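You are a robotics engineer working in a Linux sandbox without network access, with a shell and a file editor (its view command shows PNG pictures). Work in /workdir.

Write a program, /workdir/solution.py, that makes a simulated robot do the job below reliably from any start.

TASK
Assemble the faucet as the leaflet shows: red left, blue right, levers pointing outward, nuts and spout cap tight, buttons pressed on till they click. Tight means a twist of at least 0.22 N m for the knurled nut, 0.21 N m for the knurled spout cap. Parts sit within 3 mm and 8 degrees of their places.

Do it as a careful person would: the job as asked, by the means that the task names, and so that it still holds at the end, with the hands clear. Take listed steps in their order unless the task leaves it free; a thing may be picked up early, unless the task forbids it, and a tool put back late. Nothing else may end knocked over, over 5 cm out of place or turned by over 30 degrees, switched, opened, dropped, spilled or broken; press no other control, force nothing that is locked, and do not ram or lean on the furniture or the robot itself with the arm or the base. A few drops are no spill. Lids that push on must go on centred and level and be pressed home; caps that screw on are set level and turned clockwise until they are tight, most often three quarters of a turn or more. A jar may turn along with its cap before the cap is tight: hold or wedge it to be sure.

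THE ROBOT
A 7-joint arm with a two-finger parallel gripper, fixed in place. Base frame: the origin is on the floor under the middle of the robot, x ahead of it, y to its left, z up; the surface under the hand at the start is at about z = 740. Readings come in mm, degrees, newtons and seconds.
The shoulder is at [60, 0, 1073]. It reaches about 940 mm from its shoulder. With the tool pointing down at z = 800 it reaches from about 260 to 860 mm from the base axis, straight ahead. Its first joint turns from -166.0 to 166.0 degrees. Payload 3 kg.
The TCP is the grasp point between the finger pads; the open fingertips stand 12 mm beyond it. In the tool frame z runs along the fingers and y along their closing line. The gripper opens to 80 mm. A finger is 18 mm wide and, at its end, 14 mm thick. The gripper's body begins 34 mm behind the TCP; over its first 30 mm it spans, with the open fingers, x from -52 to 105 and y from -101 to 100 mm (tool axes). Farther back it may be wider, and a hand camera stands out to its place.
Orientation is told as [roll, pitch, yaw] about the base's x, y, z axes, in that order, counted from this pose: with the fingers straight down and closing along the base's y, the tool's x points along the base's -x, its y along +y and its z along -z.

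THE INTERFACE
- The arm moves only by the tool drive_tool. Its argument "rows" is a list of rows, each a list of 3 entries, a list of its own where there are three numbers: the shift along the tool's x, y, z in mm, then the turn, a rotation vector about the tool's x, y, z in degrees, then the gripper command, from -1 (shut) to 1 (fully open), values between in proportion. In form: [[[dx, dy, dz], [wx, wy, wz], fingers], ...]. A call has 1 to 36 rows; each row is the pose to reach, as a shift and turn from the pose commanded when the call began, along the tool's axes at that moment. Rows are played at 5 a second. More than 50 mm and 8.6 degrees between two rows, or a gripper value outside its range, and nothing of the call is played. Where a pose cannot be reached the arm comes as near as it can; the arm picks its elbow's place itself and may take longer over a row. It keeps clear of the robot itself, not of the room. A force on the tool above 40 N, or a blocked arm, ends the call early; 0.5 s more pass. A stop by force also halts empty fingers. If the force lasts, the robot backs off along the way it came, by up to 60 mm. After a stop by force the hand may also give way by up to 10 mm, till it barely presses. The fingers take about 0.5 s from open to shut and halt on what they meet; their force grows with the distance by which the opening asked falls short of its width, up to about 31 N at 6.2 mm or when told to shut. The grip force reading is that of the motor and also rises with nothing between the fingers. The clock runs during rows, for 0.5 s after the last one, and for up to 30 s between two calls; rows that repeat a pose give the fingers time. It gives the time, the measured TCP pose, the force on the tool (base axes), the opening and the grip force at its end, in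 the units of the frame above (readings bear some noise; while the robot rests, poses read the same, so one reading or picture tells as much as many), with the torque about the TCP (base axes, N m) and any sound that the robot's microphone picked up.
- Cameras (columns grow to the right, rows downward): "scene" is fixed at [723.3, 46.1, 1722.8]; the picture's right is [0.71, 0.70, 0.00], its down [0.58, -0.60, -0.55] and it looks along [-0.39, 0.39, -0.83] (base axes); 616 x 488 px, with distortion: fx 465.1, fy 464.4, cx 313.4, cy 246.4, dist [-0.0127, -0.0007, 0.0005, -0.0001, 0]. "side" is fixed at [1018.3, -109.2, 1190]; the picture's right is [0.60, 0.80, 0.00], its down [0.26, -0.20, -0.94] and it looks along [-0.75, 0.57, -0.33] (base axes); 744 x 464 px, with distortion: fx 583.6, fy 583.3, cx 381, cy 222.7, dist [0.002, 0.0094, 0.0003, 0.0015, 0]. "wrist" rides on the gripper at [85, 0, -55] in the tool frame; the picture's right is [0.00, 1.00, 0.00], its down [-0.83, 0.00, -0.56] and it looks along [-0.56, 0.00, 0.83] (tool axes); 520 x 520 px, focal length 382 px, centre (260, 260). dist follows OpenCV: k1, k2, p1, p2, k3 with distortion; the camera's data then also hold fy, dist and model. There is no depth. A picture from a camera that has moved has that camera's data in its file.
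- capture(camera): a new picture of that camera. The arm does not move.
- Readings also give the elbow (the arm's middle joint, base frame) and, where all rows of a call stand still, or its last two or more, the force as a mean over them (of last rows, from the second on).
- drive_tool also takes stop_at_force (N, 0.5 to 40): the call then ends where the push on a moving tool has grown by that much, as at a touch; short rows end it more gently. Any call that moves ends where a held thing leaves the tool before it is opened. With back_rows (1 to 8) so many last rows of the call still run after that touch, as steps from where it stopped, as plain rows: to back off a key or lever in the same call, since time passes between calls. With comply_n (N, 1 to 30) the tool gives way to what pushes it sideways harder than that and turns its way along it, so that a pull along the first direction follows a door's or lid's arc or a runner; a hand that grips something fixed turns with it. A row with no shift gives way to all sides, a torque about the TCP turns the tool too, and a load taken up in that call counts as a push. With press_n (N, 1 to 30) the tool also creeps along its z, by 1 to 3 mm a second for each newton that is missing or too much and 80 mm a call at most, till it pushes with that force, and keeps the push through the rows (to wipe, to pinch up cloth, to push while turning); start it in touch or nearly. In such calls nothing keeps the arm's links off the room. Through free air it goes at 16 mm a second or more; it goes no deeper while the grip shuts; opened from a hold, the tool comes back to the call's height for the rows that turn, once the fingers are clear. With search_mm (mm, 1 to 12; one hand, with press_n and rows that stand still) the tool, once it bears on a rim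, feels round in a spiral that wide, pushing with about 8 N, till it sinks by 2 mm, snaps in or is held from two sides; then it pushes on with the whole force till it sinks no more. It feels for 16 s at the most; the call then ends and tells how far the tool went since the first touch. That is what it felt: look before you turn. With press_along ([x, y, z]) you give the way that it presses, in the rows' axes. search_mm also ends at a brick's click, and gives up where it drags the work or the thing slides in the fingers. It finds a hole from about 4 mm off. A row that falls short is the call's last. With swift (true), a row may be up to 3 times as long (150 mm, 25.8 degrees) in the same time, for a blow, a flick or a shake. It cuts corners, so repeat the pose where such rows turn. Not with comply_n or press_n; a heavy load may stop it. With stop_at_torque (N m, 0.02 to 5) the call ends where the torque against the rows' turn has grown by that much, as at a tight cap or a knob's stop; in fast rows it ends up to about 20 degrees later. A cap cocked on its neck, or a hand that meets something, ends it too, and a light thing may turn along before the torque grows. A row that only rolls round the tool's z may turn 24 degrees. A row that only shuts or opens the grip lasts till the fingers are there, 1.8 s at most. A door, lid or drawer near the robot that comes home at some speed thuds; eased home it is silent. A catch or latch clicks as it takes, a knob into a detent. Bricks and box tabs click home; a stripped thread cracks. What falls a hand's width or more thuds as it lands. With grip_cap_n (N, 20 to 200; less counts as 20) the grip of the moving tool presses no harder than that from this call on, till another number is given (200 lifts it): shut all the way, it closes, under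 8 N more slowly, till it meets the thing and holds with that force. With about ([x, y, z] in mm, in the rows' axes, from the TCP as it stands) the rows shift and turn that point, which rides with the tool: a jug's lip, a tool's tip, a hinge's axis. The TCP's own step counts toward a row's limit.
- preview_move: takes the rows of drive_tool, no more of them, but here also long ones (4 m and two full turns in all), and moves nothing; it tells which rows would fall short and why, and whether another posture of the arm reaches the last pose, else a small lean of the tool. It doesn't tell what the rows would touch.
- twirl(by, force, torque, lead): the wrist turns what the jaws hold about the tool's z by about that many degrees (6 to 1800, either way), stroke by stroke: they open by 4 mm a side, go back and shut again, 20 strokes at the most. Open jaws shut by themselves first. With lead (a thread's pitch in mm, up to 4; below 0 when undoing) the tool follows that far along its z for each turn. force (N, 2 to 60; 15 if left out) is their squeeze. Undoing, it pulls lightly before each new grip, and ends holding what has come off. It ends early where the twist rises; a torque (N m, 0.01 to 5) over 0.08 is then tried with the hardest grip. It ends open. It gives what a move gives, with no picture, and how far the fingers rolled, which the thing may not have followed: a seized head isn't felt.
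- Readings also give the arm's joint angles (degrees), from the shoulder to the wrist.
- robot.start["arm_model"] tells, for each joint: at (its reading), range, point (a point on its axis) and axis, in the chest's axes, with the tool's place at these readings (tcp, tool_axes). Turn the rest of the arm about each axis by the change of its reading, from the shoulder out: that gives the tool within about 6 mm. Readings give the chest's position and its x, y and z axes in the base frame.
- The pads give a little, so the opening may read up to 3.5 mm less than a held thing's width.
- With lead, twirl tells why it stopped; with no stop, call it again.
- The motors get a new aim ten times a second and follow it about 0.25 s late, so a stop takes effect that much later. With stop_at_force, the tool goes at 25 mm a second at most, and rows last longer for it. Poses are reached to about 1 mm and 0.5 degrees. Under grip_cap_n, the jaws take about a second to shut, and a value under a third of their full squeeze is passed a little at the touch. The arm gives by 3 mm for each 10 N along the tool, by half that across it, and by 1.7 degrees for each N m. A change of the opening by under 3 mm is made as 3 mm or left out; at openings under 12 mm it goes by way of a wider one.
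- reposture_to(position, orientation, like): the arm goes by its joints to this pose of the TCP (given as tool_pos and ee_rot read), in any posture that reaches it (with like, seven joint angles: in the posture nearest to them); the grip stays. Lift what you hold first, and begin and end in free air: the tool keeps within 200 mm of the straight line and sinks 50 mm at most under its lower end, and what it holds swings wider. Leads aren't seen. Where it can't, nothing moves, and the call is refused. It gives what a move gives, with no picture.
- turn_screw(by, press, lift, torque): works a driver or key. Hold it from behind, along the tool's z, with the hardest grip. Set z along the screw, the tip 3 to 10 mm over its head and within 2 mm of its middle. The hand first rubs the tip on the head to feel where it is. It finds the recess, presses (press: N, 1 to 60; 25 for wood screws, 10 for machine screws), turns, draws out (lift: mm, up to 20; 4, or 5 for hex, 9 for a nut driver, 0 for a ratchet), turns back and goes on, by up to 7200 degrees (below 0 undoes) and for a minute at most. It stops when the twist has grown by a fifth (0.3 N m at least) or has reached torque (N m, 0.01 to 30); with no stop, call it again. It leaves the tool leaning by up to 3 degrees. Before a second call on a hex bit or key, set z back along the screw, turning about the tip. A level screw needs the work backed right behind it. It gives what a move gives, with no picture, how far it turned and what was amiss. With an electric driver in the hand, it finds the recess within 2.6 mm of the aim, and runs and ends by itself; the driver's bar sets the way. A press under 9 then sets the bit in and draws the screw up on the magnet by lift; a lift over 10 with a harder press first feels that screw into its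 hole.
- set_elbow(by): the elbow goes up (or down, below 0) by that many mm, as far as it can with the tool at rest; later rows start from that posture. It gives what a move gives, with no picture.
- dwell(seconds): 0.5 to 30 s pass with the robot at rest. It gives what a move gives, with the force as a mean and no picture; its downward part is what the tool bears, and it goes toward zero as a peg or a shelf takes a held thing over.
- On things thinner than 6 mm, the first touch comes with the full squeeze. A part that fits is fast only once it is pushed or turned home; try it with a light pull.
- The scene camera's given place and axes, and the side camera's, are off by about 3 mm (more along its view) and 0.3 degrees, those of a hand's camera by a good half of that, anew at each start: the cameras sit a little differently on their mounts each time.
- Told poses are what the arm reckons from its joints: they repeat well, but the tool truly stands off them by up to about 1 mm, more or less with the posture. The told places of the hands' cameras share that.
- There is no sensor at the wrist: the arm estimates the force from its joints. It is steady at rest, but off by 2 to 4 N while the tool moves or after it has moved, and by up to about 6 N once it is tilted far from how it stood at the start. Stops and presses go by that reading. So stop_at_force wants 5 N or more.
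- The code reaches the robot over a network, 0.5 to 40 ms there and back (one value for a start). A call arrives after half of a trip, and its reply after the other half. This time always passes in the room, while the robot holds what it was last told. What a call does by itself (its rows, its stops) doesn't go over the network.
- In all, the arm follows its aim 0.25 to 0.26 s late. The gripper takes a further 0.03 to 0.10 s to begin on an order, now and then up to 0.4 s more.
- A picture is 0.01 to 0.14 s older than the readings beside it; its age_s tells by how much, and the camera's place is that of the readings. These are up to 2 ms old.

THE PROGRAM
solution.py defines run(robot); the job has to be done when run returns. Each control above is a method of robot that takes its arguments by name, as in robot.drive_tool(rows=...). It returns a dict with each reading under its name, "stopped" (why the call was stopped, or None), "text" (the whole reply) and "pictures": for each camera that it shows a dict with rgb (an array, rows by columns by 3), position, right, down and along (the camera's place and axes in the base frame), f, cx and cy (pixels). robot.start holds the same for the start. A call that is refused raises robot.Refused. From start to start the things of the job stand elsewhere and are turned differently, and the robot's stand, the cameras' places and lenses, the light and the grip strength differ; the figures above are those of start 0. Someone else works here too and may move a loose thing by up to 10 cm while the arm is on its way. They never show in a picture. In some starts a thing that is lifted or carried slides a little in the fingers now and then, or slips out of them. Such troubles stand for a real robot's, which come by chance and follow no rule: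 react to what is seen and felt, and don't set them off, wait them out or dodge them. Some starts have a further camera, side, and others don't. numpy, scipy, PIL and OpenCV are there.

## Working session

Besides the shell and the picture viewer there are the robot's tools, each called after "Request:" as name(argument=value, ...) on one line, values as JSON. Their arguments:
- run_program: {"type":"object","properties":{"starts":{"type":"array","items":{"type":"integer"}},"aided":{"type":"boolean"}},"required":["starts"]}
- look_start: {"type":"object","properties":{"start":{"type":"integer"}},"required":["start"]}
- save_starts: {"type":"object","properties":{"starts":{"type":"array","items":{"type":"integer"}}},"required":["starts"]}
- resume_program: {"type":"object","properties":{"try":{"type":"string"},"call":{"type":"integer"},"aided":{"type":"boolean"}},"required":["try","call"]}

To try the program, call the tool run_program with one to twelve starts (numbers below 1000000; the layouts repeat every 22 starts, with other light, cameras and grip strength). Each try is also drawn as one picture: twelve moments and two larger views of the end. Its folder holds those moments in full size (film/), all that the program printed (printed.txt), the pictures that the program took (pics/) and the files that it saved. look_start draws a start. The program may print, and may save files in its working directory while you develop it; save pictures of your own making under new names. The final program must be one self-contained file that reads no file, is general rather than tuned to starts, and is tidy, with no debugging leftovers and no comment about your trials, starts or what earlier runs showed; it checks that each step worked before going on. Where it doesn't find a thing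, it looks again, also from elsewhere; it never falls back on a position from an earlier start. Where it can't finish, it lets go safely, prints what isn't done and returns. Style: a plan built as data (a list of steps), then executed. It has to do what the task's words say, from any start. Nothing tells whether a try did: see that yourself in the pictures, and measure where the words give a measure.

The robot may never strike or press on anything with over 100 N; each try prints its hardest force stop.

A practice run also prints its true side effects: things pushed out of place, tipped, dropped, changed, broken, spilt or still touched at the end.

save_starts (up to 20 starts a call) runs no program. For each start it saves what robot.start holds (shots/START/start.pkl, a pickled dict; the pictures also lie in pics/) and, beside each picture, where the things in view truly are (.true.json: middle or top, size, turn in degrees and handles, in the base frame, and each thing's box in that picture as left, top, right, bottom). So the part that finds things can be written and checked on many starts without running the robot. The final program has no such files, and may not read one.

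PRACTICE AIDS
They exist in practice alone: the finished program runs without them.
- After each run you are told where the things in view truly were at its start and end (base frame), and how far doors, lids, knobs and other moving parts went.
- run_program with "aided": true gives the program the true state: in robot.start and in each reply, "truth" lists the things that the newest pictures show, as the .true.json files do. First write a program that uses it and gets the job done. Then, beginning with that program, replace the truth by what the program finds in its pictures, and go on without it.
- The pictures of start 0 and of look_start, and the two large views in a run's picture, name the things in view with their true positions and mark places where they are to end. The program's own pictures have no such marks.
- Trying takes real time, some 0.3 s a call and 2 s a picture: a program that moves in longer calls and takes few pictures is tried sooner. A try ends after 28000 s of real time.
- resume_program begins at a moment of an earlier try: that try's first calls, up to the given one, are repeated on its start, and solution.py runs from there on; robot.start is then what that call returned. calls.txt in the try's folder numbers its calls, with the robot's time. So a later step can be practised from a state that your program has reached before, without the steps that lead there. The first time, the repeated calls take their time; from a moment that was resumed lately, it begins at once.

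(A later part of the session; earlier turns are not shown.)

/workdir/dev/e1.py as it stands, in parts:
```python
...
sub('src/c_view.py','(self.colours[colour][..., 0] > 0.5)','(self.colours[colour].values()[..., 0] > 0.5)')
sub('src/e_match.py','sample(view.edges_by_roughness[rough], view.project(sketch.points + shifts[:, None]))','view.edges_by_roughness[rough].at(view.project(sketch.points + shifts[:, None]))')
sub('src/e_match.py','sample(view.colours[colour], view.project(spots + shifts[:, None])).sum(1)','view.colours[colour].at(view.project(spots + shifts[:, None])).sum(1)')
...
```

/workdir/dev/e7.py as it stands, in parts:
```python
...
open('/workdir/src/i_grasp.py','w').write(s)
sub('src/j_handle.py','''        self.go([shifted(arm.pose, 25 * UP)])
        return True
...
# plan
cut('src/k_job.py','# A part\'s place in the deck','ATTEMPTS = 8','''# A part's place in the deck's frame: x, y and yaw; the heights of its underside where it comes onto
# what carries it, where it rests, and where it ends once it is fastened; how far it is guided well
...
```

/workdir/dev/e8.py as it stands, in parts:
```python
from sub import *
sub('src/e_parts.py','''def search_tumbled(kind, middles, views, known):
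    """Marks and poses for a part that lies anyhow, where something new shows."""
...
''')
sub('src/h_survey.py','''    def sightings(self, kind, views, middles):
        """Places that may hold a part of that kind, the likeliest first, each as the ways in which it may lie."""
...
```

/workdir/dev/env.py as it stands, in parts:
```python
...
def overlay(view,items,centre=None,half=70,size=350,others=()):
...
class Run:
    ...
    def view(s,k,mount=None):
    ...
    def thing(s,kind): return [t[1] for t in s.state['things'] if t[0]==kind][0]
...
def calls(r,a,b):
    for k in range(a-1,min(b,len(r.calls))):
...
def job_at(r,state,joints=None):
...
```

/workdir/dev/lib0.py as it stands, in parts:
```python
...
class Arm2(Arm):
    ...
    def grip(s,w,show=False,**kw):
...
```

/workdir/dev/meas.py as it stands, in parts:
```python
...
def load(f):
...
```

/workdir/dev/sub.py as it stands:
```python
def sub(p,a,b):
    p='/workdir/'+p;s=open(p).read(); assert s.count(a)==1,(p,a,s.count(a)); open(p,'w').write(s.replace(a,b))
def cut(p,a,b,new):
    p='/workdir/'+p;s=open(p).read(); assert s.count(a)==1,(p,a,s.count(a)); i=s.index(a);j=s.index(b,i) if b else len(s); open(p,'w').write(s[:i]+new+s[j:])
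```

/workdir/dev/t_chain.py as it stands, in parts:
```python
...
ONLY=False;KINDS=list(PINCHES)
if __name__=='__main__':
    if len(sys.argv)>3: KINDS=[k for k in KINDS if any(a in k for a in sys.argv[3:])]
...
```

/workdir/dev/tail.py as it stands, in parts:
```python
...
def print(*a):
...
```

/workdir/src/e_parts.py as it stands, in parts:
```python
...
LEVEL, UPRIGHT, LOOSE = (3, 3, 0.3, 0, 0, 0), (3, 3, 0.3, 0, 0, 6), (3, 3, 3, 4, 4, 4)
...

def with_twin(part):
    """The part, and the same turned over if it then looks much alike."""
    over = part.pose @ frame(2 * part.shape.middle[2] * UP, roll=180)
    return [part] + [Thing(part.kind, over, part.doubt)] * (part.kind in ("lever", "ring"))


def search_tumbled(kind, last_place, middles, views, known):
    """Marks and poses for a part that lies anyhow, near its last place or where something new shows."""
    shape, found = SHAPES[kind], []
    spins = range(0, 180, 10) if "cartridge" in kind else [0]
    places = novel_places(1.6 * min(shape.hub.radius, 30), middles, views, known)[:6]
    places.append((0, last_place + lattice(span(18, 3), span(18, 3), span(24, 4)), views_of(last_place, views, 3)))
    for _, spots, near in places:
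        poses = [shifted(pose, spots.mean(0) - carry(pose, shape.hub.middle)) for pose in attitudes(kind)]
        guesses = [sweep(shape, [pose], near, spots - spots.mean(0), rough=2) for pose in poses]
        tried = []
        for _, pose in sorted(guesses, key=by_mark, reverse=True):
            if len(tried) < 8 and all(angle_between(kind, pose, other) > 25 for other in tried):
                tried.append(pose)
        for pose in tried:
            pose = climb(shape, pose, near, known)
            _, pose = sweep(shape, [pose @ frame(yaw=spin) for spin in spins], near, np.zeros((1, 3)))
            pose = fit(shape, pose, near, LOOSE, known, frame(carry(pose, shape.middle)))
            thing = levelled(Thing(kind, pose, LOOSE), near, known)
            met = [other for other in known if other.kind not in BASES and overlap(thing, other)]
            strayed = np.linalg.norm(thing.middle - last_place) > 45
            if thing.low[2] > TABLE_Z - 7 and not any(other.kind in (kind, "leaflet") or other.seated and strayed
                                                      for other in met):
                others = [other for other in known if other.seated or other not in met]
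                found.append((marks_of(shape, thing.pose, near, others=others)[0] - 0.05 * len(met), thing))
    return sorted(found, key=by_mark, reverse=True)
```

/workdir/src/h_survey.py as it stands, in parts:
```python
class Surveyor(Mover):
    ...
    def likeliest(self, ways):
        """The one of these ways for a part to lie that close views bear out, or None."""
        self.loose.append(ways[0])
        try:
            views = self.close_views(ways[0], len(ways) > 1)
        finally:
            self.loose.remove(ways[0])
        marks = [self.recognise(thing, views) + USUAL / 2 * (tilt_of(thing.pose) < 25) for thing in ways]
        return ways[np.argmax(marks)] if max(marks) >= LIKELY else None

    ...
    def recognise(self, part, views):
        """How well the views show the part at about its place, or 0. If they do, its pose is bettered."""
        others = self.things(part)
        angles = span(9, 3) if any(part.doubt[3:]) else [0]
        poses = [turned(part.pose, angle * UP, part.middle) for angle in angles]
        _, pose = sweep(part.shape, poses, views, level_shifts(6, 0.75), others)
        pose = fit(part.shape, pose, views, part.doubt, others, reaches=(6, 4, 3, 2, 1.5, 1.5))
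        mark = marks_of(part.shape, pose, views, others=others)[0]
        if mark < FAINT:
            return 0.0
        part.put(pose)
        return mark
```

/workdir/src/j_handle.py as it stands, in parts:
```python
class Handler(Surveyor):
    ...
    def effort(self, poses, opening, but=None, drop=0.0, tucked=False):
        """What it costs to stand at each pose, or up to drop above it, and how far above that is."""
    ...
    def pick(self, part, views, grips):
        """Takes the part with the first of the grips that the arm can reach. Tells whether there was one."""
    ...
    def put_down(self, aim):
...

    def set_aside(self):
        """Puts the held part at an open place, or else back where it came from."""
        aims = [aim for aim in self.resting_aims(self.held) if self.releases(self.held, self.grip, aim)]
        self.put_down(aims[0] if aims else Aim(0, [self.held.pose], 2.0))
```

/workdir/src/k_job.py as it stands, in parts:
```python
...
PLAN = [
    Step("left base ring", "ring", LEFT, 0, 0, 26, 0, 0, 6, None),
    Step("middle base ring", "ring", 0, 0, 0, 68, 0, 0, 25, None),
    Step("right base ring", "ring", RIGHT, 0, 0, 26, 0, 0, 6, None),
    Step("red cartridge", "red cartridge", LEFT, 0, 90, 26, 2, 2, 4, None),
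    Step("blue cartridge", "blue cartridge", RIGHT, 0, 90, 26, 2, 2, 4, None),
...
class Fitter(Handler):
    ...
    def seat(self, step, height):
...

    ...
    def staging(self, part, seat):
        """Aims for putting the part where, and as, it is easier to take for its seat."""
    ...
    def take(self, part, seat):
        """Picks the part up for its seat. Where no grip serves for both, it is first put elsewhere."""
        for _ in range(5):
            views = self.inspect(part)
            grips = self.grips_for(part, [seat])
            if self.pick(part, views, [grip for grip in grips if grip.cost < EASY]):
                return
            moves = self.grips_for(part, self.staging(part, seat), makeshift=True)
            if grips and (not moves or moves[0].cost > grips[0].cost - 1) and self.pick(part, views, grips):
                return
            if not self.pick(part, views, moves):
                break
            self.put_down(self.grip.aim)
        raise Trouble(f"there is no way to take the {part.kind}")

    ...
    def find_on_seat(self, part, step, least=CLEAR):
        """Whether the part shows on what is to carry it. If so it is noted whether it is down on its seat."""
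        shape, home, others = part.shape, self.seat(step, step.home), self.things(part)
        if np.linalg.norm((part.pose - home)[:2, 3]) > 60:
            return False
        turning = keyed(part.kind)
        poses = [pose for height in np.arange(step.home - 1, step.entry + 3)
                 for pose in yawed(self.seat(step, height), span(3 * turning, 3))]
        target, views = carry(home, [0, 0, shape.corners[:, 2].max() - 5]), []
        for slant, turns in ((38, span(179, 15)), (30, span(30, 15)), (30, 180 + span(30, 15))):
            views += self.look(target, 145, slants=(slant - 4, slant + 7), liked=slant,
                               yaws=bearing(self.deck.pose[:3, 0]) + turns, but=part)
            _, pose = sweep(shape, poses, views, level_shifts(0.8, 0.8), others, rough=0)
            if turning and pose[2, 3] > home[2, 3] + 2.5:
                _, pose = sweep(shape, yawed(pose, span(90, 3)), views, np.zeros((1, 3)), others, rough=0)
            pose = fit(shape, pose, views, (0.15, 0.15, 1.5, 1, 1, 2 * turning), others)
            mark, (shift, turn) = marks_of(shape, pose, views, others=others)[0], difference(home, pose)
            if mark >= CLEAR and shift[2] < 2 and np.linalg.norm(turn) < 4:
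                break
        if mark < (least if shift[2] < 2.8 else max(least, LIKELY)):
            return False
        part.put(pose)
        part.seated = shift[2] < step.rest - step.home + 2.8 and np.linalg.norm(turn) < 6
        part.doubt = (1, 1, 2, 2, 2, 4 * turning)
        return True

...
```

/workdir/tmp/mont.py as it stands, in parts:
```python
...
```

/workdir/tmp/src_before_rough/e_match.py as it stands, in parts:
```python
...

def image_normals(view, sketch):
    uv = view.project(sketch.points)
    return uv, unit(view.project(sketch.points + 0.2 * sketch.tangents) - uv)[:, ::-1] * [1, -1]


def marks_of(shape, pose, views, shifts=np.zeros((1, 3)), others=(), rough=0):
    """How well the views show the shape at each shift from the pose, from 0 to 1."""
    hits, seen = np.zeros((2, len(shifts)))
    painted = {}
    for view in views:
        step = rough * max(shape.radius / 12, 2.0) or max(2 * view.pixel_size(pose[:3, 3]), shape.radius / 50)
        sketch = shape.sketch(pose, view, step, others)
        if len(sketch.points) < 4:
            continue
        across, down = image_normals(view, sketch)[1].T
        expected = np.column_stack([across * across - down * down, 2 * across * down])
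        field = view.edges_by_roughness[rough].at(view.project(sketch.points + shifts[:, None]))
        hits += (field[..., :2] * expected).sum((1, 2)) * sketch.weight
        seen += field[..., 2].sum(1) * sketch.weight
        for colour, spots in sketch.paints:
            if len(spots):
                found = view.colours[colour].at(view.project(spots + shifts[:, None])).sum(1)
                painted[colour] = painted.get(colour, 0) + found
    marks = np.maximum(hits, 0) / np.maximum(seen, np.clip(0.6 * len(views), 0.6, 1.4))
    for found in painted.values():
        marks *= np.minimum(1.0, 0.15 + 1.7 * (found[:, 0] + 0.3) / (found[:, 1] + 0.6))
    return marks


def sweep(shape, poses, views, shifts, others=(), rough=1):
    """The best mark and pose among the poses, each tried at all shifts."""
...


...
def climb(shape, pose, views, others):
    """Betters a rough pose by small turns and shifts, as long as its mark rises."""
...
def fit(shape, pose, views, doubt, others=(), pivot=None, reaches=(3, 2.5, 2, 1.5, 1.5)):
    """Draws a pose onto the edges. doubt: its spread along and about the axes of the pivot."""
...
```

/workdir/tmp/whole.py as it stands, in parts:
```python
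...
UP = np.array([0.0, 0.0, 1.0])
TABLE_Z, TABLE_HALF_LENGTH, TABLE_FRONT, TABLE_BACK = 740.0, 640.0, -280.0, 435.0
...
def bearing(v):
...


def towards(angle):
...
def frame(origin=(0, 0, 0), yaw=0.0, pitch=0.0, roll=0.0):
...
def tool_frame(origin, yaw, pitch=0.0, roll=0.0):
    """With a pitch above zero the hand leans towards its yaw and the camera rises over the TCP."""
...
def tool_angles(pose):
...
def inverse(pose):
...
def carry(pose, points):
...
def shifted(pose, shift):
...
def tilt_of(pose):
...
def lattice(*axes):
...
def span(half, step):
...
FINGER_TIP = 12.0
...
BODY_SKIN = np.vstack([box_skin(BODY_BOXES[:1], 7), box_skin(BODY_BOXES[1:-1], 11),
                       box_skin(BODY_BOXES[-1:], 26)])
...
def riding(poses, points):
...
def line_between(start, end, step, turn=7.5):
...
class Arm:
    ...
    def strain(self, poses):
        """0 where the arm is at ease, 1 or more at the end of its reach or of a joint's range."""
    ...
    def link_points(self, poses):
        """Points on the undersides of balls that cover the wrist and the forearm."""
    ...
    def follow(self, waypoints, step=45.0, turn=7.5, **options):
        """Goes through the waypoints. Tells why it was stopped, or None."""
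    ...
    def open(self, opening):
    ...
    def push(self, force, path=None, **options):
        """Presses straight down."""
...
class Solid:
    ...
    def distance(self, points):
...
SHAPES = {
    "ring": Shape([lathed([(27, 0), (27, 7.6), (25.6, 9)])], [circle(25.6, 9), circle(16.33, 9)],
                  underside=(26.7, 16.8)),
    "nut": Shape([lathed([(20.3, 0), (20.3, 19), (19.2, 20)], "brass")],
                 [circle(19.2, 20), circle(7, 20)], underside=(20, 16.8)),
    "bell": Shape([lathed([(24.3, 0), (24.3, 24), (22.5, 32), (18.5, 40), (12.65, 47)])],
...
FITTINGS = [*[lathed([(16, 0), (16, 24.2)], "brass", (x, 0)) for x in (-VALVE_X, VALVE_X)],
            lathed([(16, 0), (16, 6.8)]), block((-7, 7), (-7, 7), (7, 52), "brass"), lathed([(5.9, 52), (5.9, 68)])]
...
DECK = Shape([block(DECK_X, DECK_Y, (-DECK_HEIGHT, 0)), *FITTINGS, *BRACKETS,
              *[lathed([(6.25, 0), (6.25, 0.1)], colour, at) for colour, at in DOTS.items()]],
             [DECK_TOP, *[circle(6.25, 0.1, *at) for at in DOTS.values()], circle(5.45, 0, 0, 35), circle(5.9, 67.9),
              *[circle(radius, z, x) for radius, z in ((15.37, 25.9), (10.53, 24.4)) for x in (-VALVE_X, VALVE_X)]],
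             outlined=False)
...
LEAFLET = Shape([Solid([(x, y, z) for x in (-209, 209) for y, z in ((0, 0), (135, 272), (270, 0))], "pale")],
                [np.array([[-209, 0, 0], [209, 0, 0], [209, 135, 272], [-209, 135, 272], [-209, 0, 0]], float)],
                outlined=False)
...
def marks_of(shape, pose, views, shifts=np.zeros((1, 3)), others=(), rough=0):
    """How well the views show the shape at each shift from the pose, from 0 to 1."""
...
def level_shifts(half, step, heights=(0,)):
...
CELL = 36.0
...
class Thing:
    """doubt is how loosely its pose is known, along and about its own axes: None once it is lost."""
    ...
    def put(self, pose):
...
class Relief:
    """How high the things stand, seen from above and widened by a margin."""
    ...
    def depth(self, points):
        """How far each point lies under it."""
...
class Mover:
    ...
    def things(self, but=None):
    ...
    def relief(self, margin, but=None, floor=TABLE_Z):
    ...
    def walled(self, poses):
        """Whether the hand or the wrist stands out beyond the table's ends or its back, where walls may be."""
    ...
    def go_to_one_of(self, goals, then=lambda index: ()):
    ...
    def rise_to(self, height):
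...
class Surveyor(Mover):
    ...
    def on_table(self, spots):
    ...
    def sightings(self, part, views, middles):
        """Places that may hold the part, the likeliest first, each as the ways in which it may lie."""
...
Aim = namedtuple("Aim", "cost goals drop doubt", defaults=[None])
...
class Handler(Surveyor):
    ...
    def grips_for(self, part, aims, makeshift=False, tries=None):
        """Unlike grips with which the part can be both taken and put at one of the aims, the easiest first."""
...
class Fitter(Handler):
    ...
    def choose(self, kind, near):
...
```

View /workdir/tmp/a.png

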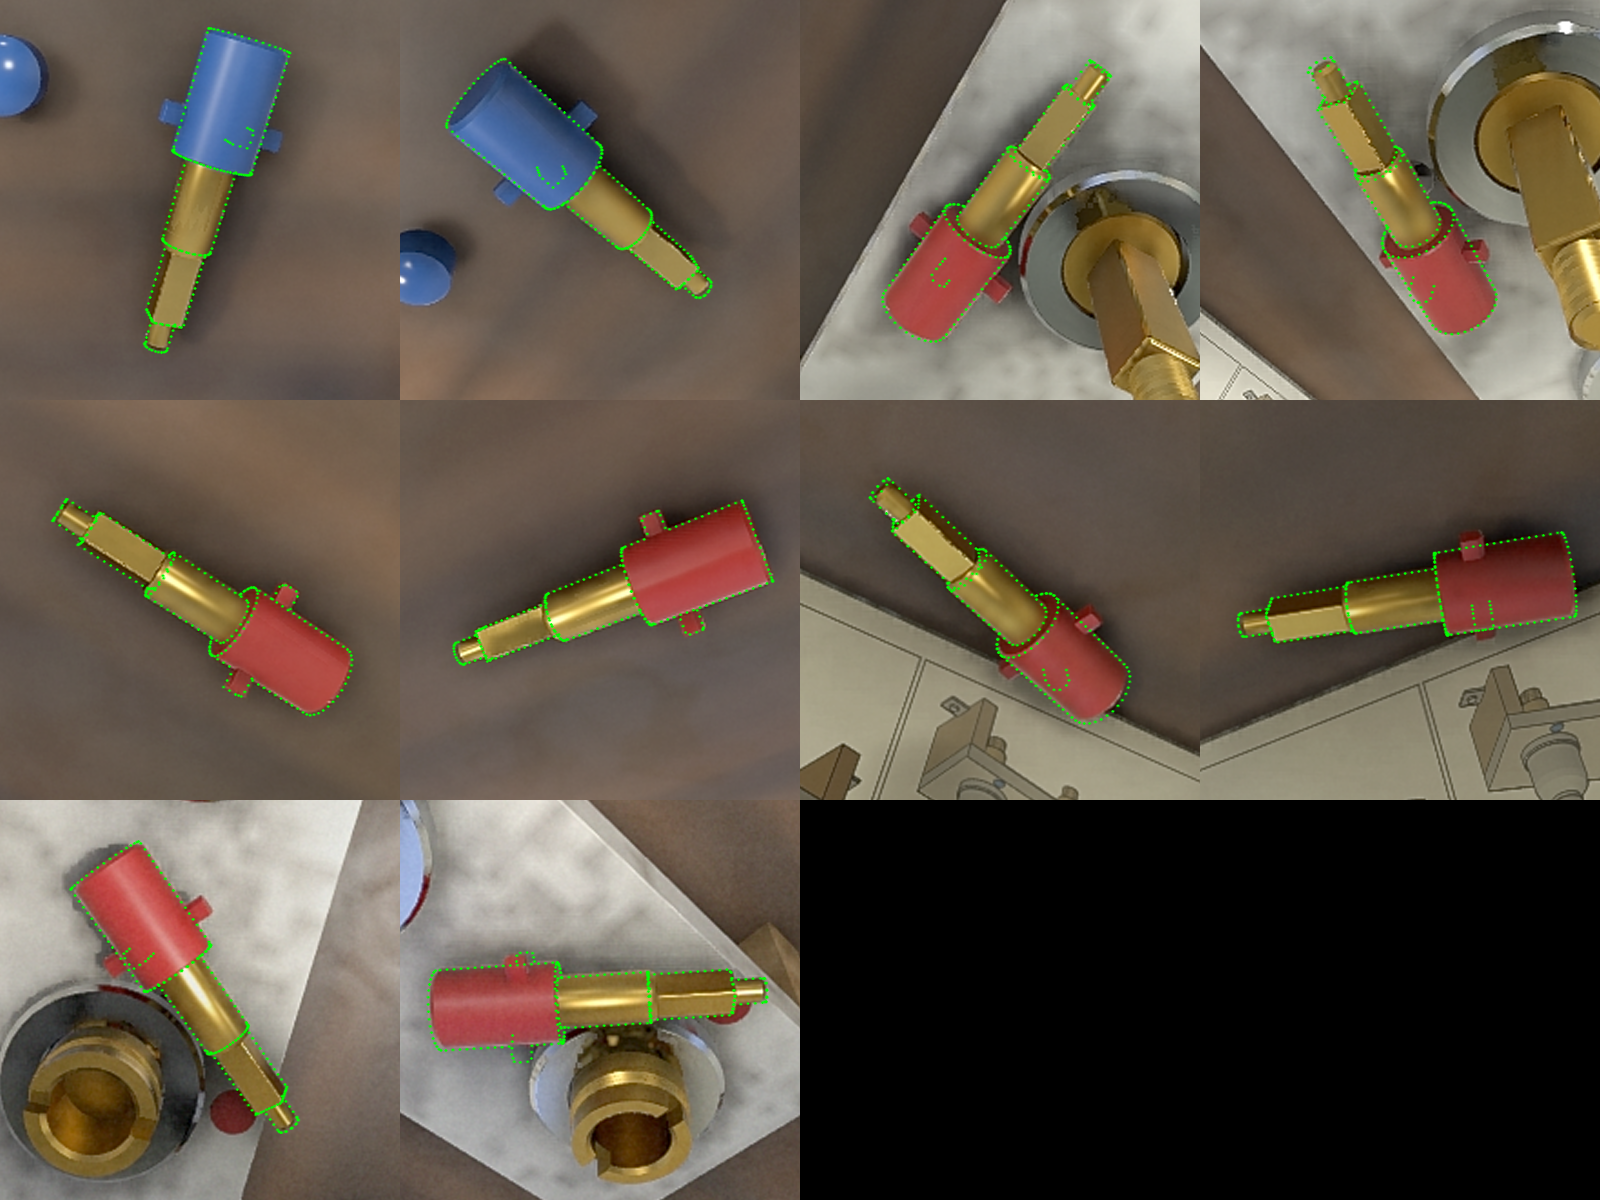

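```bash
cd /workdir/dev; cat > q.py <<'EOF'
from sub import *
sub('src/e_parts.py','''def with_twin(part):''','''def rolled(kind, pose, views, others):
    """A lying cartridge may have rolled either way until one of its keys met the ground."""
    if "cartridge" not in kind or tilt_of(pose) < 30:
        return pose
    poses = [pose @ frame(yaw=spin) for spin in span(90, 5)]
    return sweep(SHAPES[kind], [one for one in poses if abs(one[2, 0]) < 0.82], views, NO_SHIFT, others, rough=0)[1]


def with_twin(part):''')
sub('src/e_parts.py','''    spins = range(0, 180, 10) if "cartridge" in kind else [0]
''','')
sub('src/e_parts.py','''            pose = climb(shape, pose, near, known)
            _, pose = sweep(shape, [pose @ frame(yaw=spin) for spin in spins], near, np.zeros((1, 3)))
''','''            pose = rolled(kind, climb(shape, pose, near, known), near, known)
''')
sub('src/e_match.py','shifts=np.zeros((1, 3))','shifts=NO_SHIFT')
sub('src/e_match.py','def image_normals','NO_SHIFT = np.zeros((1, 3))\n\n\ndef image_normals')
sub('src/k_job.py','views, np.zeros((1, 3)), others','views, NO_SHIFT, others')
sub('src/h_survey.py','''        pose = fit(part.shape, pose, views, part.doubt, others, reaches=(6, 4, 3, 2, 1.5, 1.5))
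''','''        pose = fit(part.shape, pose, views, part.doubt, others, reaches=(6, 4, 3, 2))
        pose = fit(part.shape, rolled(part.kind, pose, views, others), views, part.doubt, others, reaches=(2, 1.5, 1.5))
''')
EOF
python3 q.py; cat > q.py <<'EOF'
from env import *
import t_chain
def plan(j,p,step):
    seats=Aim(0,[j.seat(step,step.rest)],step.drop)
    g=j.grips_for(p,[seats]);m=j.grips_for(p,j.staging(p,seats),True)
    return [round(x.cost,1) for x in g],[(round(x.cost,1),round(tilt_of(x.aim.goals[0]))) for x in m]
if __name__=='__main__':
  for name,call in (('029_start90',586),('029_start90',442),('029_start90',498),('029_start85',515),('029_start88',530)):
    r=Run(name)
    ks=[k for k,v in enumerate(r.L['views']) if v[0]<call][-2:]
    m=[m for m in r.L['marks'] if m[0]=='recognise' and call-12<=m[1]<=call]
    best=max(m,key=lambda x:x[5]);vs=[r.view(k) for k in ks]
    key=max(k for k in r.L['states'] if k<=call);j=job_at(r,r.L['states'][key][1])
    p=[t for t in j.loose if t.kind==best[2]][0];p.put(best[4]);p.doubt=LOOSE
    mk=j.recognise(p,vs)
    print(call,round(mk,2),'spin',round(bearing((p.pose[2,1],p.pose[2,0]))),p.low[2].round(1),plan(j,p,[s for s in PLAN if s.kind==p.kind][0]))
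EOF
OMP_NUM_THREADS=1 python3 q.py
```

```text
586 0.62 spin -15 739.3 ([np.float64(3.1), np.float64(3.5), np.float64(4.4)], [(np.float64(10.0), 89), (np.float64(10.2), 89), (np.float64(10.4), 89)])
442 0.53 spin 159 810.4 ([], [])
498 0.54 spin 31 739.2 ([np.float64(3.9), np.float64(4.3), np.float64(6.3), np.float64(6.8), np.float64(7.5), np.float64(8.6), np.float64(9.5)], [(np.float64(2.8), 0), (np.float64(2.9), 0), (np.float64(6.2), 90), (np.float64(9.5), 89), (np.float64(9.5), 89), (np.float64(9.8), 89), (np.float64(9.9), 89)])
515 0.49 spin -4 741.7 ([], [])
530 0.45 spin -169 812.0 ([], [(np.float64(18.0), 90), (np.float64(19.0), 90), (np.float64(20.8), 90), (np.float64(21.9), 90), (np.float64(22.1), 90), (np.float64(22.5), 90), (np.float64(22.7), 90)])
```

```bash
cd /workdir/dev; cat > q.py <<'EOF'
from env import *
import os
for d in sorted(glob.glob('/workdir/runs/0[12]*')):
    if not os.path.exists(d+'/log.pkl') or int(os.path.basename(d)[:3])<14: continue
    try: L=pickle.load(open(d+'/log.pkl','rb'))
    except Exception as e: print(d,'ERR');continue
    C=L['calls'];out=[];st=L.get('state')
    if not st: continue
    deck=[t[1] for t in st['things'] if t[0]=='deck'][0]
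    for i,(n,kw,e) in enumerate(C):
        if 'held thing left' in str(e.get('stopped')):
            k=i-1
            while k>0 and not (C[k][0]=='drive_tool' and C[k][1]['rows'][-1][2]==-1 and C[k-1][2].get('grip_force',0)<5 and C[k-1][0]=='drive_tool'): k-=1
            p0=np.array(C[k][2]['tool_pos']);p=np.array(e['tool_pos'])
            out.append(f"{i+1}: w{C[k][2]['opening']:.0f} dt{e['clock']-C[k][2]['clock']:.1f} dxy{np.linalg.norm((p-p0)[:2]):.0f} dz{(p-p0)[2]:.0f} deck{carry(inverse(deck),p).round().astype(int).tolist()}")
    print(os.path.basename(d),len(C),' | '.join(out))
EOF
OMP_NUM_THREADS=1 python3 q.py 2>&1 | cut -c1-400
```

```text
014_start2 5107 
014_start20 3297 173: w53 dt3.4 dxy1 dz56 deck[-228, -212, 1]
014_start5 3005 
016_start0 597 535: w26 dt1.6 dxy0 dz24 deck[-278, 237, -33]
016_start12 737 
016_start14 558 
017_start11 814 
017_start14 758 126: w53 dt1.7 dxy0 dz28 deck[-260, -124, -27] | 515: w48 dt1.8 dxy3 dz34 deck[-379, -209, -11] | 595: w26 dt3.0 dxy0 dz102 deck[-275, -101, 45]
017_start16 652 
017_start17 1012 
018_start14 1162 391: w40 dt5.9 dxy266 dz167 deck[-131, -28, 116]
018_start16 672 
018_start17 1005 732: w37 dt4.1 dxy96 dz104 deck[287, 24, 76]
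018_start20 820 149: w53 dt2.3 dxy0 dz50 deck[-228, -211, -6] | 176: w53 dt2.4 dxy1 dz56 deck[-229, -212, 0]
019_start13 616 
019_start2 566 
019_start6 667 
019_start7 569 
020_start17 132 57: w19 dt2.7 dxy0 dz56 deck[381, 72, 18] | 130: w19 dt3.0 dxy0 dz94 deck[383, 91, 53]
021_start23 739 
021_start25 830 141: w53 dt4.9 dxy58 dz120 deck[-64, -127, 64]
021_start26 866 
021_start28 757 
021_start29 720 
022_start17 224 138: w38 dt4.7 dxy219 dz167 deck[-143, 6, 137]
023_start30 1701 
023_start31 851 510: w48 dt1.8 dxy2 dz33 deck[-65, -102, -13] | 629: w26 dt1.5 dxy0 dz25 deck[-276, 132, -31]
023_start32 1035 
023_start35 669 514: w48 dt4.4 dxy59 dz101 deck[-218, 113, 56]
023_start38 872 
024_start35 166 
025_start66 784 
025_start68 752 
025_start70 1401 553: w70 dt4.5 dxy102 dz101 deck[-202, 62, 43]
025_start71 751 
025_start74 764 
025_start76 808 
025_start78 785 
026_start70 45 
027_start70 610 
028_start79 773 718: w13 dt1.9 dxy1 dz41 deck[246, -21, 58]
028_start80 830 
028_start81 286 
028_start83 333 245: w12 dt6.6 dxy143 dz102 deck[171, 76, 80]
028_start84 781 544: w26 dt4.4 dxy117 dz109 deck[-255, 50, 52]
028_start85 269 166: w52 dt8.1 dxy333 dz113 deck[-166, 14, 58]
028_start87 845 
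029_start81 376 
029_start83 288 
029_start85 2078 146: w52 dt1.8 dxy0 dz34 deck[-58, -122, -19] | 642: w40 dt8.7 dxy72 dz111 deck[-263, -83, 59] | 742: w39 dt8.0 dxy24 dz113 deck[-265, -70, 58] | 1414: w40 dt7.1 dxy42 dz91 deck[-231, -150, 34] | 1614: w41 dt5.8 dxy43 dz112 deck[-225, -125, 55] | 1654: w40 dt4.4 dxy28 dz120 deck[-135, -58, 69] | 1734: w27 dt3.3 dxy7 dz113 deck[-128, 102, 56]
029_start88 1906 
029_start90 1753 
029_start92 1834 
```

```bash
cd /workdir/dev; cat ../runs/029_start88/printed.txt; echo; cat ../runs/029_start92/printed.txt
```

```text
[102] DROPPED ring -159 6 52
[138] found -213 7 -68 t177 
[158] put  t80
[191] found -366 -32 -67 t178 
[210] put  t80
[248] found -399 -24 -45 t80 
 [300]  thud
[300] DROPPED ring -202 -129 49
[323] found -225 -148 -67 t0 
[375] found -521 -30 -67 t0 
[421] DROPPED red cartridge -55 25 105
[530] found -72 -18 10 t90 
red cartridge: there is no way to take the red cartridge
red cartridge: there is no way to take the red cartridge
red cartridge: there is no way to take the red cartridge
red cartridge: there is no way to take the red cartridge
[566] FAILED red cartridge
[612] DROPPED nut -122 -35 91
 [613]  thud
left nut: the nut was not found
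[852] found -98 -2 17 t163 TRUE 217mm t0
left nut: the nut is gone from under the hand
left nut: the nut was not found
left nut: the nut was not found
[1197] FAILED left nut
[1297] found -103 -8 23 t22 TRUE 213mm t0
[1341] found -104 -5 17 t13 TRUE 211mm t0
[1441] found -96 -5 22 t159 TRUE 220mm t0
right nut: the nut is not where it seemed to be
right nut: the nut is gone from under the hand
[1549] found -104 1 5 t164 TRUE 210mm t0
[1634] found -104 2 7 t153 TRUE 211mm t0
right nut: there is no way to take the nut
right nut: the nut was not found
[1893] found -104 3 8 t19 TRUE 212mm t0
right nut: the nut is gone from under the hand
[1906] FAILED right nut
[1906] END ['red cartridge', 'left nut', 'right nut']
real 5375 cpu 2795 calls 1906 pics 435 MB 495

[133] DROPPED ring -104 -62 68
[156] found -112 -81 -67 t178 
[177] put  t106
[207] found -321 -143 -66 t178 
[226] put  t80
[259] found -334 -117 -67 t0 
[306] DROPPED ring 102 0 96
 [334]  thud
[334] DROPPED red cartridge 108 -91 98
[357] found 201 -97 -62 t90 
[375] put  t90
 [414]  it sank and bears again, or is  
[438] DROPPED blue cartridge 145 -14 103
[474] found 148 -15 39 t0 
 [526]  thud
[526] DROPPED nut -124 -28 114
[564] found -128 -32 14 t14 
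 [788]  thud
[788] DROPPED bell -117 -135 74
[807] found -95 -134 -48 t0 
[942] DROPPED red button -58 -40 107
[965] found 61 -117 -66 t0 
 [1022]  thud, thud
[1022] DROPPED blue button 117 -32 115
blue button: the blue button was not found
blue button: the blue button was not found
blue button: the blue button was not found
blue button: the blue button was not found
[1645] FAILED blue button
 [1674]  it sank and bears again, or is  
[1704] DROPPED cap 0 0 99
[1720]   seat cap [-0.   0.   5.3] [-0.6  0.8  0. ]
 [1757]  thud
[1757] DROPPED rod 136 -6 204
[1785] found 186 -17 -41 t39 TRUE 2mm t50
lift rod: the rod has moved
lift rod: there is no way to take the rod
lift rod: there is no way to take the rod
lift rod: there is no way to take the rod
[1834] FAILED lift rod
[1834] END ['blue button', 'lift rod']
real 4109 cpu 1111 calls 1834 pics 323 MB 462
```

```bash
cd /workdir/dev; cat > q.py <<'EOF'
from sub import *
sub('src/j_handle.py','''    def set_aside(self):''','''    def drags(self, part, aims):
        """Costs, poses of the hand on the part's top, and shifts after which the part can be taken."""
        pose, corners, ground = part.pose, carry(part.pose, part.shape.corners), self.relief(0, part)
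        top = corners[corners[:, 2] > part.high[2] - 1].mean(0)
        tools = [tool_frame(top, yaw, lean) @ frame((9 * np.sign(lean), 0, -FINGER_TIP))
                 for yaw, lean in lattice(range(0, 360, 15), (0, 20, 40, 55))]
        for angle, length in lattice(range(0, 360, 30), (35, 70)):
            shifts = np.outer(np.linspace(0, length, 7), towards(angle))
            depths = ground.depth(corners + shifts[:, None]).max(1)
            if depths.max() < max(depths[0], 0) + 2:
                costs = np.max([self.effort(np.array([shifted(tool, shift) for tool in tools]), 0, part)[0]
                                for shift in shifts[::2]], 0)
                part.put(shifted(pose, shifts[-1] + min(depths[-1], 0) * UP))
                grips = self.grips_for(part, aims, True, 250) if np.isfinite(costs.min()) else []
                part.put(pose)
                if grips:
                    yield grips[0].cost + costs.min() + abs(depths[-1]) / 4, tools[costs.argmin()], shifts[-1]

    def drag(self, part, aims):
        """Draws the part out of a tight spot under the shut fingertips. Tells whether there was a way."""
        arm, drags = self.arm, sorted(self.drags(part, aims), key=by_mark)[:4]
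        arm.open(0)
        index = self.go_to_one_of([shifted(tool, 25 * UP) for _, tool, _ in drags], lambda index: [drags[index][1]])
        if index is None:
            return False
        _, tool, shift = drags[index]
        arm.follow([shifted(tool, -3 * UP)], step=3, stop_at_force=6)
        arm.push(6, [arm.pose] * 3 + line_between(arm.pose, shifted(arm.pose, shift), 5))
        self.rise_to(tool[2, 3] + 35)
        part.put(shifted(part.pose, shift))
        part.doubt = None
        return True

    def set_aside(self):''')
sub('src/k_job.py','''            moves = self.grips_for(part, self.staging(part, seat), makeshift=True)
''','''            stages = self.staging(part, seat)
            moves = self.grips_for(part, stages, makeshift=True)
''')
sub('src/k_job.py','''            if not self.pick(part, views, moves):
                break
            self.put_down(self.grip.aim)
''','''            if self.pick(part, views, moves):
                self.put_down(self.grip.aim)
            elif not self.drag(part, stages):
                break
''')
sub('src/e_parts.py','''            if thing.low[2] > TABLE_Z - 7 and not any(other.kind in (kind, "leaflet") or other.seated and strayed
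                                                      for other in met):
''','''            if room_for(thing, known) and not any(other.kind in (kind, "leaflet") or other.seated and strayed
                                                  for other in met):
''')
sub('src/e_parts.py','''def search_tumbled(''','''def room_for(part, known):
    """No part lies in the table, and only a ring has its middle in one of the deck's fittings."""
    middles = np.array([carry(inverse(thing.pose), part.middle) for thing in known if thing.kind == "deck"])
    inside = any(solid.distance(middles).min() < 0 for solid in FITTINGS)
    return part.low[2] > TABLE_Z - 7 and (part.kind == "ring" or not inside)


def search_tumbled(''')
EOF
python3 q.py; cat > q.py <<'EOF'
from env import *
def plan(j,p,step):
    seats=Aim(0,[j.seat(step,step.rest)],step.drop)
    st=j.staging(p,seats);t=time.time()
    g=j.grips_for(p,[seats]);m=j.grips_for(p,st,True)
    t=time.time();d=sorted(j.drags(p,st),key=by_mark)
    return [round(float(x.cost),1) for x in g],[(round(float(x.cost),1),round(tilt_of(x.aim.goals[0]))) for x in m][:2],[(round(float(c),1),tool_angles(t_).round().tolist(),(j.deck.pose[:3,:3].T@s).round().tolist()) for c,t_,s in d[:4]],round(time.time()-t)
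if __name__=='__main__':
  for name,call in (('029_start90',442),('029_start85',515),('029_start88',530),('029_start90',1502),('029_start92',1785)):
    r=Run(name)
    ks=[k for k,v in enumerate(r.L['views']) if v[0]<call][-2:]
    m=[m for m in r.L['marks'] if m[0]=='recognise' and call-12<=m[1]<=call]
    best=max(m,key=lambda x:x[5]);vs=[r.view(k) for k in ks]
    key=max(k for k in r.L['states'] if k<=call);j=job_at(r,r.L['states'][key][1])
    p=[t for t in j.loose if t.kind==best[2]][0];p.put(best[4]);p.doubt=LOOSE
    mk=j.recognise(p,vs)
    print(call,round(mk,2),p.low[2].round(1),plan(j,p,[s for s in PLAN if s.kind==p.kind][0]),flush=True)
EOF
OMP_NUM_THREADS=1 python3 q.py
```

```text
442 0.53 810.4 ([], [], [(1.8, [105.0, 20.0, 0.0], [-25.0, 25.0, 0.0]), (1.9, [90.0, 20.0, 0.0], [25.0, 25.0, 0.0]), (2.1, [105.0, 20.0, 0.0], [-68.0, 18.0, 0.0]), (2.2, [75.0, 20.0, -0.0], [34.0, 9.0, 0.0])], 3)
515 0.49 741.7 ([], [], [], 0)
530 0.45 812.0 ([], [(18.0, 90), (19.0, 90)], [(3.4, [135.0, 40.0, 0.0], [17.0, -30.0, 0.0]), (3.4, [120.0, 40.0, 0.0], [-0.0, -35.0, 0.0]), (6.3, [165.0, 40.0, 0.0], [35.0, -61.0, 0.0]), (25.0, [150.0, 40.0, 0.0], [-0.0, -70.0, 0.0])], 4)
1502 0.87 739.1 ([], [], [], 0)
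1785 0.43 733.7 ([], [], [], 0)
```

```bash
cd /workdir/dev; cat > q2.py <<'EOF'
from env import *
def load(name,call):
    r=Run(name)
    ks=[k for k,v in enumerate(r.L['views']) if v[0]<call][-2:]
    m=[m for m in r.L['marks'] if m[0]=='recognise' and call-12<=m[1]<=call]
    best=max(m,key=lambda x:x[5]);vs=[r.view(k) for k in ks]
    key=max(k for k in r.L['states'] if k<=call);j=job_at(r,r.L['states'][key][1])
    p=[t for t in j.loose if t.kind==best[2]][0];p.put(best[4]);p.doubt=LOOSE
    j.recognise(p,vs);return r,j,p,vs
if __name__=='__main__':
  ims=[]
  for name,call in (('029_start85',515),('029_start90',1502),('029_start92',1785)):
    r,j,p,vs=load(name,call)
    corners=carry(p.pose,p.shape.corners);top=corners[corners[:,2]>p.high[2]-1].mean(0)
    L=lattice(range(0,360,15),(0,20,40,55))
    tools=np.array([tool_frame(top,y,l)@frame((9*np.sign(l),0,-12)) for y,l in L])
    rise=j.rise(tools,0,3,p);st=j.arm.strain(tools);w=j.walled(tools)
    print(call,top,carry(inverse(j.deck.pose),top),'free',(rise<=0).sum(),'reach',(st<2.8).sum(),'walled',w.sum(),'both',((rise<=0)&(st<2.8)).sum(),'depth',j.relief(0,p).depth(corners).max())
    for k in np.argsort(rise+20*np.maximum(st-2.8,0))[:3]: print('  ',L[k],rise[k].round(1),st[k].round(1))
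    ims+=[overlay(v,[(p.shape,p.pose),(DECK,j.deck.pose),(LEAFLET,j.leaflet.pose)],None,260,500) for v in vs]
  cv2.imwrite('/workdir/tmp/a.png',np.vstack([np.hstack(ims[::2]),np.hstack(ims[1::2])]))
EOF
OMP_NUM_THREADS=1 python3 q2.py
```

```text
515 [667.18 474.95 761.71] [ 35.36 171.94 -50.83] free 2 reach 62 walled 0 both 2 depth -0.9398392725732947
   [225.  40.] -16.7 1.7
   [210.  40.] -8.4 1.1
   [240.  40.] 4.5 1.9
1502 [623.52 283.75 751.41] [190.47   7.23 -60.27] free 0 reach 87 walled 0 both 0 depth 0.9296725274050459
   [ 0. 20.] 15.5 0.0
   [255.  55.] 16.8 0.8
   [15. 20.] 20.3 0.0
1785 [585.43 290.06 806.82] [158.67 -15.23  -5.25] free 0 reach 89 walled 0 both 0 depth 6.289201368329714
   [30. 20.] 61.8 0.0
   [240.  55.] 62.0 1.6
   [255.  55.] 62.0 0.8
```

View /workdir/tmp/a.png

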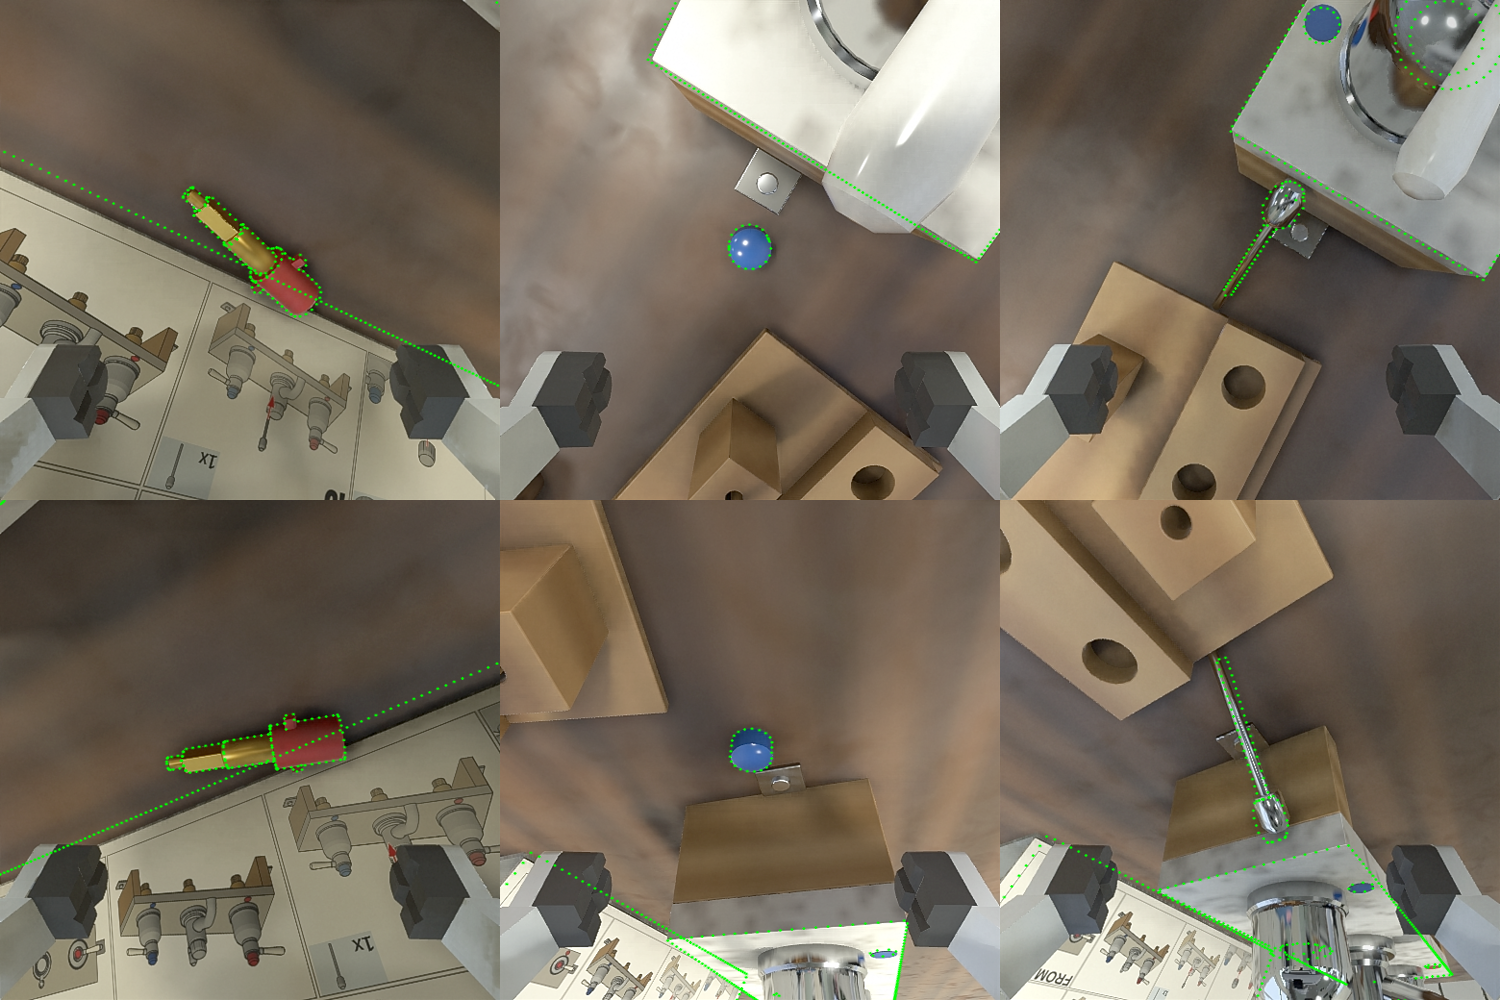

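```bash
cd /workdir/dev; cat > q3.py <<'EOF'
from sub import *
sub('src/j_handle.py','''        top = corners[corners[:, 2] > part.high[2] - 1].mean(0)
        tools = [tool_frame(top, yaw, lean) @ frame((9 * np.sign(lean), 0, -FINGER_TIP))
                 for yaw, lean in lattice(range(0, 360, 15), (0, 20, 40, 55))]
''','''        middles = carry(pose, [solid.middle for solid in part.shape.solids[:3]])
        tools = np.array([tool_frame(top, yaw, lean) @ frame((9 * np.sign(lean), 0, -FINGER_TIP))
                          for top in middles + np.outer(Relief([part], 3).depth(middles), UP)
                          for yaw, lean in lattice(range(0, 360, 10), (-24, -12, 0, 15, 30, 45, 60))])
        tools = tools[np.isfinite(self.effort(tools, 0, part)[0])]
''')
sub('src/j_handle.py','''            if depths.max() < max(depths[0], 0) + 2:
''','''            if len(tools) and depths.max() < max(depths[0], 0) + 2:
''')
EOF
python3 q3.py; OMP_NUM_THREADS=1 python3 q.py
```

```text
442 0.53 810.4 ([], [], [(1.8, [40.0, 15.0, 0.0], [-25.0, 25.0, 0.0]), (1.9, [40.0, 15.0, 0.0], [25.0, 25.0, 0.0]), (2.1, [40.0, 15.0, 0.0], [-68.0, 18.0, 0.0]), (2.2, [40.0, 15.0, 0.0], [34.0, 9.0, 0.0])], 5)
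515 0.49 741.7 ([], [], [(22.0, [40.0, 0.0, 0.0], [-25.0, -25.0, 0.0])], 0)
530 0.45 812.0 ([], [(18.0, 90), (19.0, 90)], [(3.4, [120.0, 45.0, 0.0], [17.0, -30.0, 0.0]), (3.4, [120.0, 45.0, 0.0], [-0.0, -35.0, 0.0]), (6.2, [-150.0, -12.0, 0.0], [35.0, -61.0, 0.0]), (25.0, [140.0, 45.0, 0.0], [-0.0, -70.0, 0.0])], 5)
1502 0.87 739.1 ([], [], [], 0)
1785 0.43 733.7 ([], [], [(4.7, [-10.0, 45.0, 0.0], [9.0, -34.0, 0.0])], 1)
```

```bash
cd /workdir/dev; cat > q3.py <<'EOF'
from q2 import *
r,j,p,vs=load('029_start90',1502)
print(bearing(j.deck.pose[:3,0]),[(t.kind,carry(inverse(j.deck.pose),t.middle).round().tolist()) for t in j.things() if np.linalg.norm(t.middle-p.middle)<300], carry(inverse(j.deck.pose),j.leaflet.pose[:3,3]),bearing(j.leaflet.pose[:3,0]))
top=p.middle+6*UP
L=lattice(range(0,360,10),(-24,-12,0,15,30,45,60))
tools=np.array([tool_frame(top,y,l)@frame((9*np.sign(l),0,-12)) for y,l in L])
rise=j.rise(tools,0,3,p);st=j.arm.strain(tools)
for k in np.argsort(rise+20*np.maximum(st-2.8,0))[:8]:
    pts=riding(tools[k:k+1],BODY_SKIN)[0];d=j.relief(3,p).depth(pts);i=d.argmax()
    print('  ',L[k],rise[k].round(1),st[k].round(1),d.max().round(1),BODY_SKIN[i],carry(inverse(j.deck.pose),pts[i]).round(),(j.relief(22,p).depth(j.arm.link_points(tools[k:k+1])).max()+5).round())
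EOF
OMP_NUM_THREADS=1 python3 q3.py
```

```text
-45.02608476547637 [('deck', [0.0, 7.0, -2.0]), ('nut', [102.0, 0.0, 26.0]), ('ring', [-0.0, 0.0, 4.0]), ('bell', [102.0, 0.0, 32.0]), ('blue button', [191.0, 8.0, -66.0]), ('spout', [433.0, -25.0, -49.0]), ('lever', [124.0, 0.0, 65.0]), ('cap', [338.0, -200.0, -62.0]), ('tray', [327.0, 81.0, -50.0]), ('rod', [276.0, 52.0, -22.0]), ('ring', [102.0, 0.0, 4.0]), ('blue cartridge', [101.0, 0.0, 47.0])] [-86.   162.86 -71.67] -38.907814263238684
   [260.  60.] 4.0 0.7 2.0 [  0.   96.  -34.5] [290.  34. -29.] -101.0
   [290.  15.] 9.4 0.1 7.4 [ 21.   -68.57 -34.5 ] [146. -47.  -7.] -46.0
   [ 0. 15.] 14.8 0.0 12.8 [  0.    61.71 -34.5 ] [149.  54. -13.] -35.0
   [10. 30.] 17.3 0.0 15.3 [  0.    61.71 -34.5 ] [149.  56. -15.] -67.0
   [20. 30.] 24.3 0.0 22.3 [-14.    54.86 -34.5 ] [153.  56. -22.] -63.0
   [200. -24.] 24.5 0.1 22.5 [ 21.   -61.71 -34.5 ] [147.  61. -22.] -51.0
   [250.  60.] 24.9 1.1 22.9 [  7.   -61.71 -34.5 ] [148. -47. -23.] -107.0
   [250.  45.] 27.8 0.8 25.8 [ -7.   -61.71 -34.5 ] [148. -46. -26.] -124.0
```

```bash
cd /workdir/dev; cat > q3.py <<'EOF'
from env import *
import cProfile,pstats,io
def case(name,drop,kind):
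    r=Run(name)
    key=max(k for k in r.L['states'] if k<=drop);j=job_at(r,r.L['states'][key][1])
    ks=[k for k,v in enumerate(r.L['views']) if v[0]>drop][:3];vs=[r.view(k) for k in ks]
    step=[s for s in PLAN if s.name==r.L['states'][key][0]][0]
    p=j.choose(step.kind,j.seat(step,0)[:3,3]);j.loose.remove(p)
    at=np.array(r.calls[drop-1][2]['tool_pos']);j.lost=Thing(p.kind,shifted(p.pose,at-p.middle))
    mids=j.on_table(at*[1,1,0]+740*UP+level_shifts(150,CELL))
    return j,p,vs,mids
if __name__=='__main__':
  pr=cProfile.Profile()
  for name,drop in (('029_start85',1802),('029_start85',597),('029_start92',133),('029_start90',1384),('029_start92',334)):
    j,p,vs,mids=case(name,drop,None);t=time.time()
    pr.enable();S=j.sightings(p,vs,mids);pr.disable()
    print(p.kind,round(time.time()-t),[[(round(tilt_of(t.pose)),round(float(marks_of(t.shape,t.pose,vs,others=j.things())[0]),2)) for t in w] for w in S],flush=True)
  s=io.StringIO();pstats.Stats(pr,stream=s).sort_stats('cumtime').print_stats(22);print('\n'.join(l[:140] for l in s.getvalue().splitlines()[6:]))
EOF
OMP_NUM_THREADS=1 python3 q3.py
```

```text
lever 123 [[(0, 0.74), (180, 0.75)], [(91, 0.44), (89, 0.36)], [(121, 0.39), (59, 0.17)]]
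nut 43 [[(0, 0.72), (180, 0.81)]]
ring 55 [[(180, 0.73), (0, 0.56)], [(119, 0.49), (61, 0.15)], [(61, 0.49), (119, 0.38)]]
red button 58 [[(0, 0.85), (27, 0.83)], [(0, 0.42), (83, 0.31)], [(78, 0.37)]]
red cartridge 142 [[(90, 0.42), (101, 0.39)]]
        5    0.002    0.000  420.875   84.175 /workdir/tmp/whole.py:1333(sightings)
        5    0.129    0.026  411.850   82.370 /workdir/tmp/whole.py:994(search_tumbled)
    22330   39.618    0.002  387.120    0.017 /workdir/tmp/whole.py:649(marks_of)
    10150    0.233    0.000  382.369    0.038 /workdir/tmp/whole.py:673(sweep)
    66702    2.700    0.000  281.696    0.004 /workdir/tmp/whole.py:556(sketch)
  1712697   13.355    0.000  238.771    0.000 /workdir/tmp/whole.py:547(hides)
   136209    1.949    0.000  212.052    0.002 /workdir/tmp/whole.py:558(in_sight)
      208    0.047    0.000  209.461    1.007 /workdir/tmp/whole.py:692(climb)
  1266923   24.182    0.000   98.730    0.000 /workdir/tmp/whole.py:487(hides)
   273760   58.536    0.000   58.643    0.000 /workdir/tmp/whole.py:369(project)
 11324403   33.947    0.000   33.947    0.000 {method 'reduce' of 'numpy.ufunc' objects}
  3608363   11.282    0.000   33.889    0.000 /workdir/tmp/whole.py:30(unit)
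      208    0.003    0.000   32.211    0.155 /workdir/tmp/whole.py:973(rolled)
      276    0.062    0.000   29.740    0.108 /workdir/tmp/whole.py:745(fit)
     3945    0.690    0.000   29.106    0.007 /workdir/tmp/whole.py:705(edge_planes)
  3501706   14.101    0.000   21.267    0.000 /workdir/tmp/whole.py:70(inverse)
   123526    3.284    0.000   18.720    0.000 /workdir/tmp/whole.py:330(at)
   379254    6.234    0.000   18.530    0.000 /workdir/tmp/whole.py:452(spread)
```

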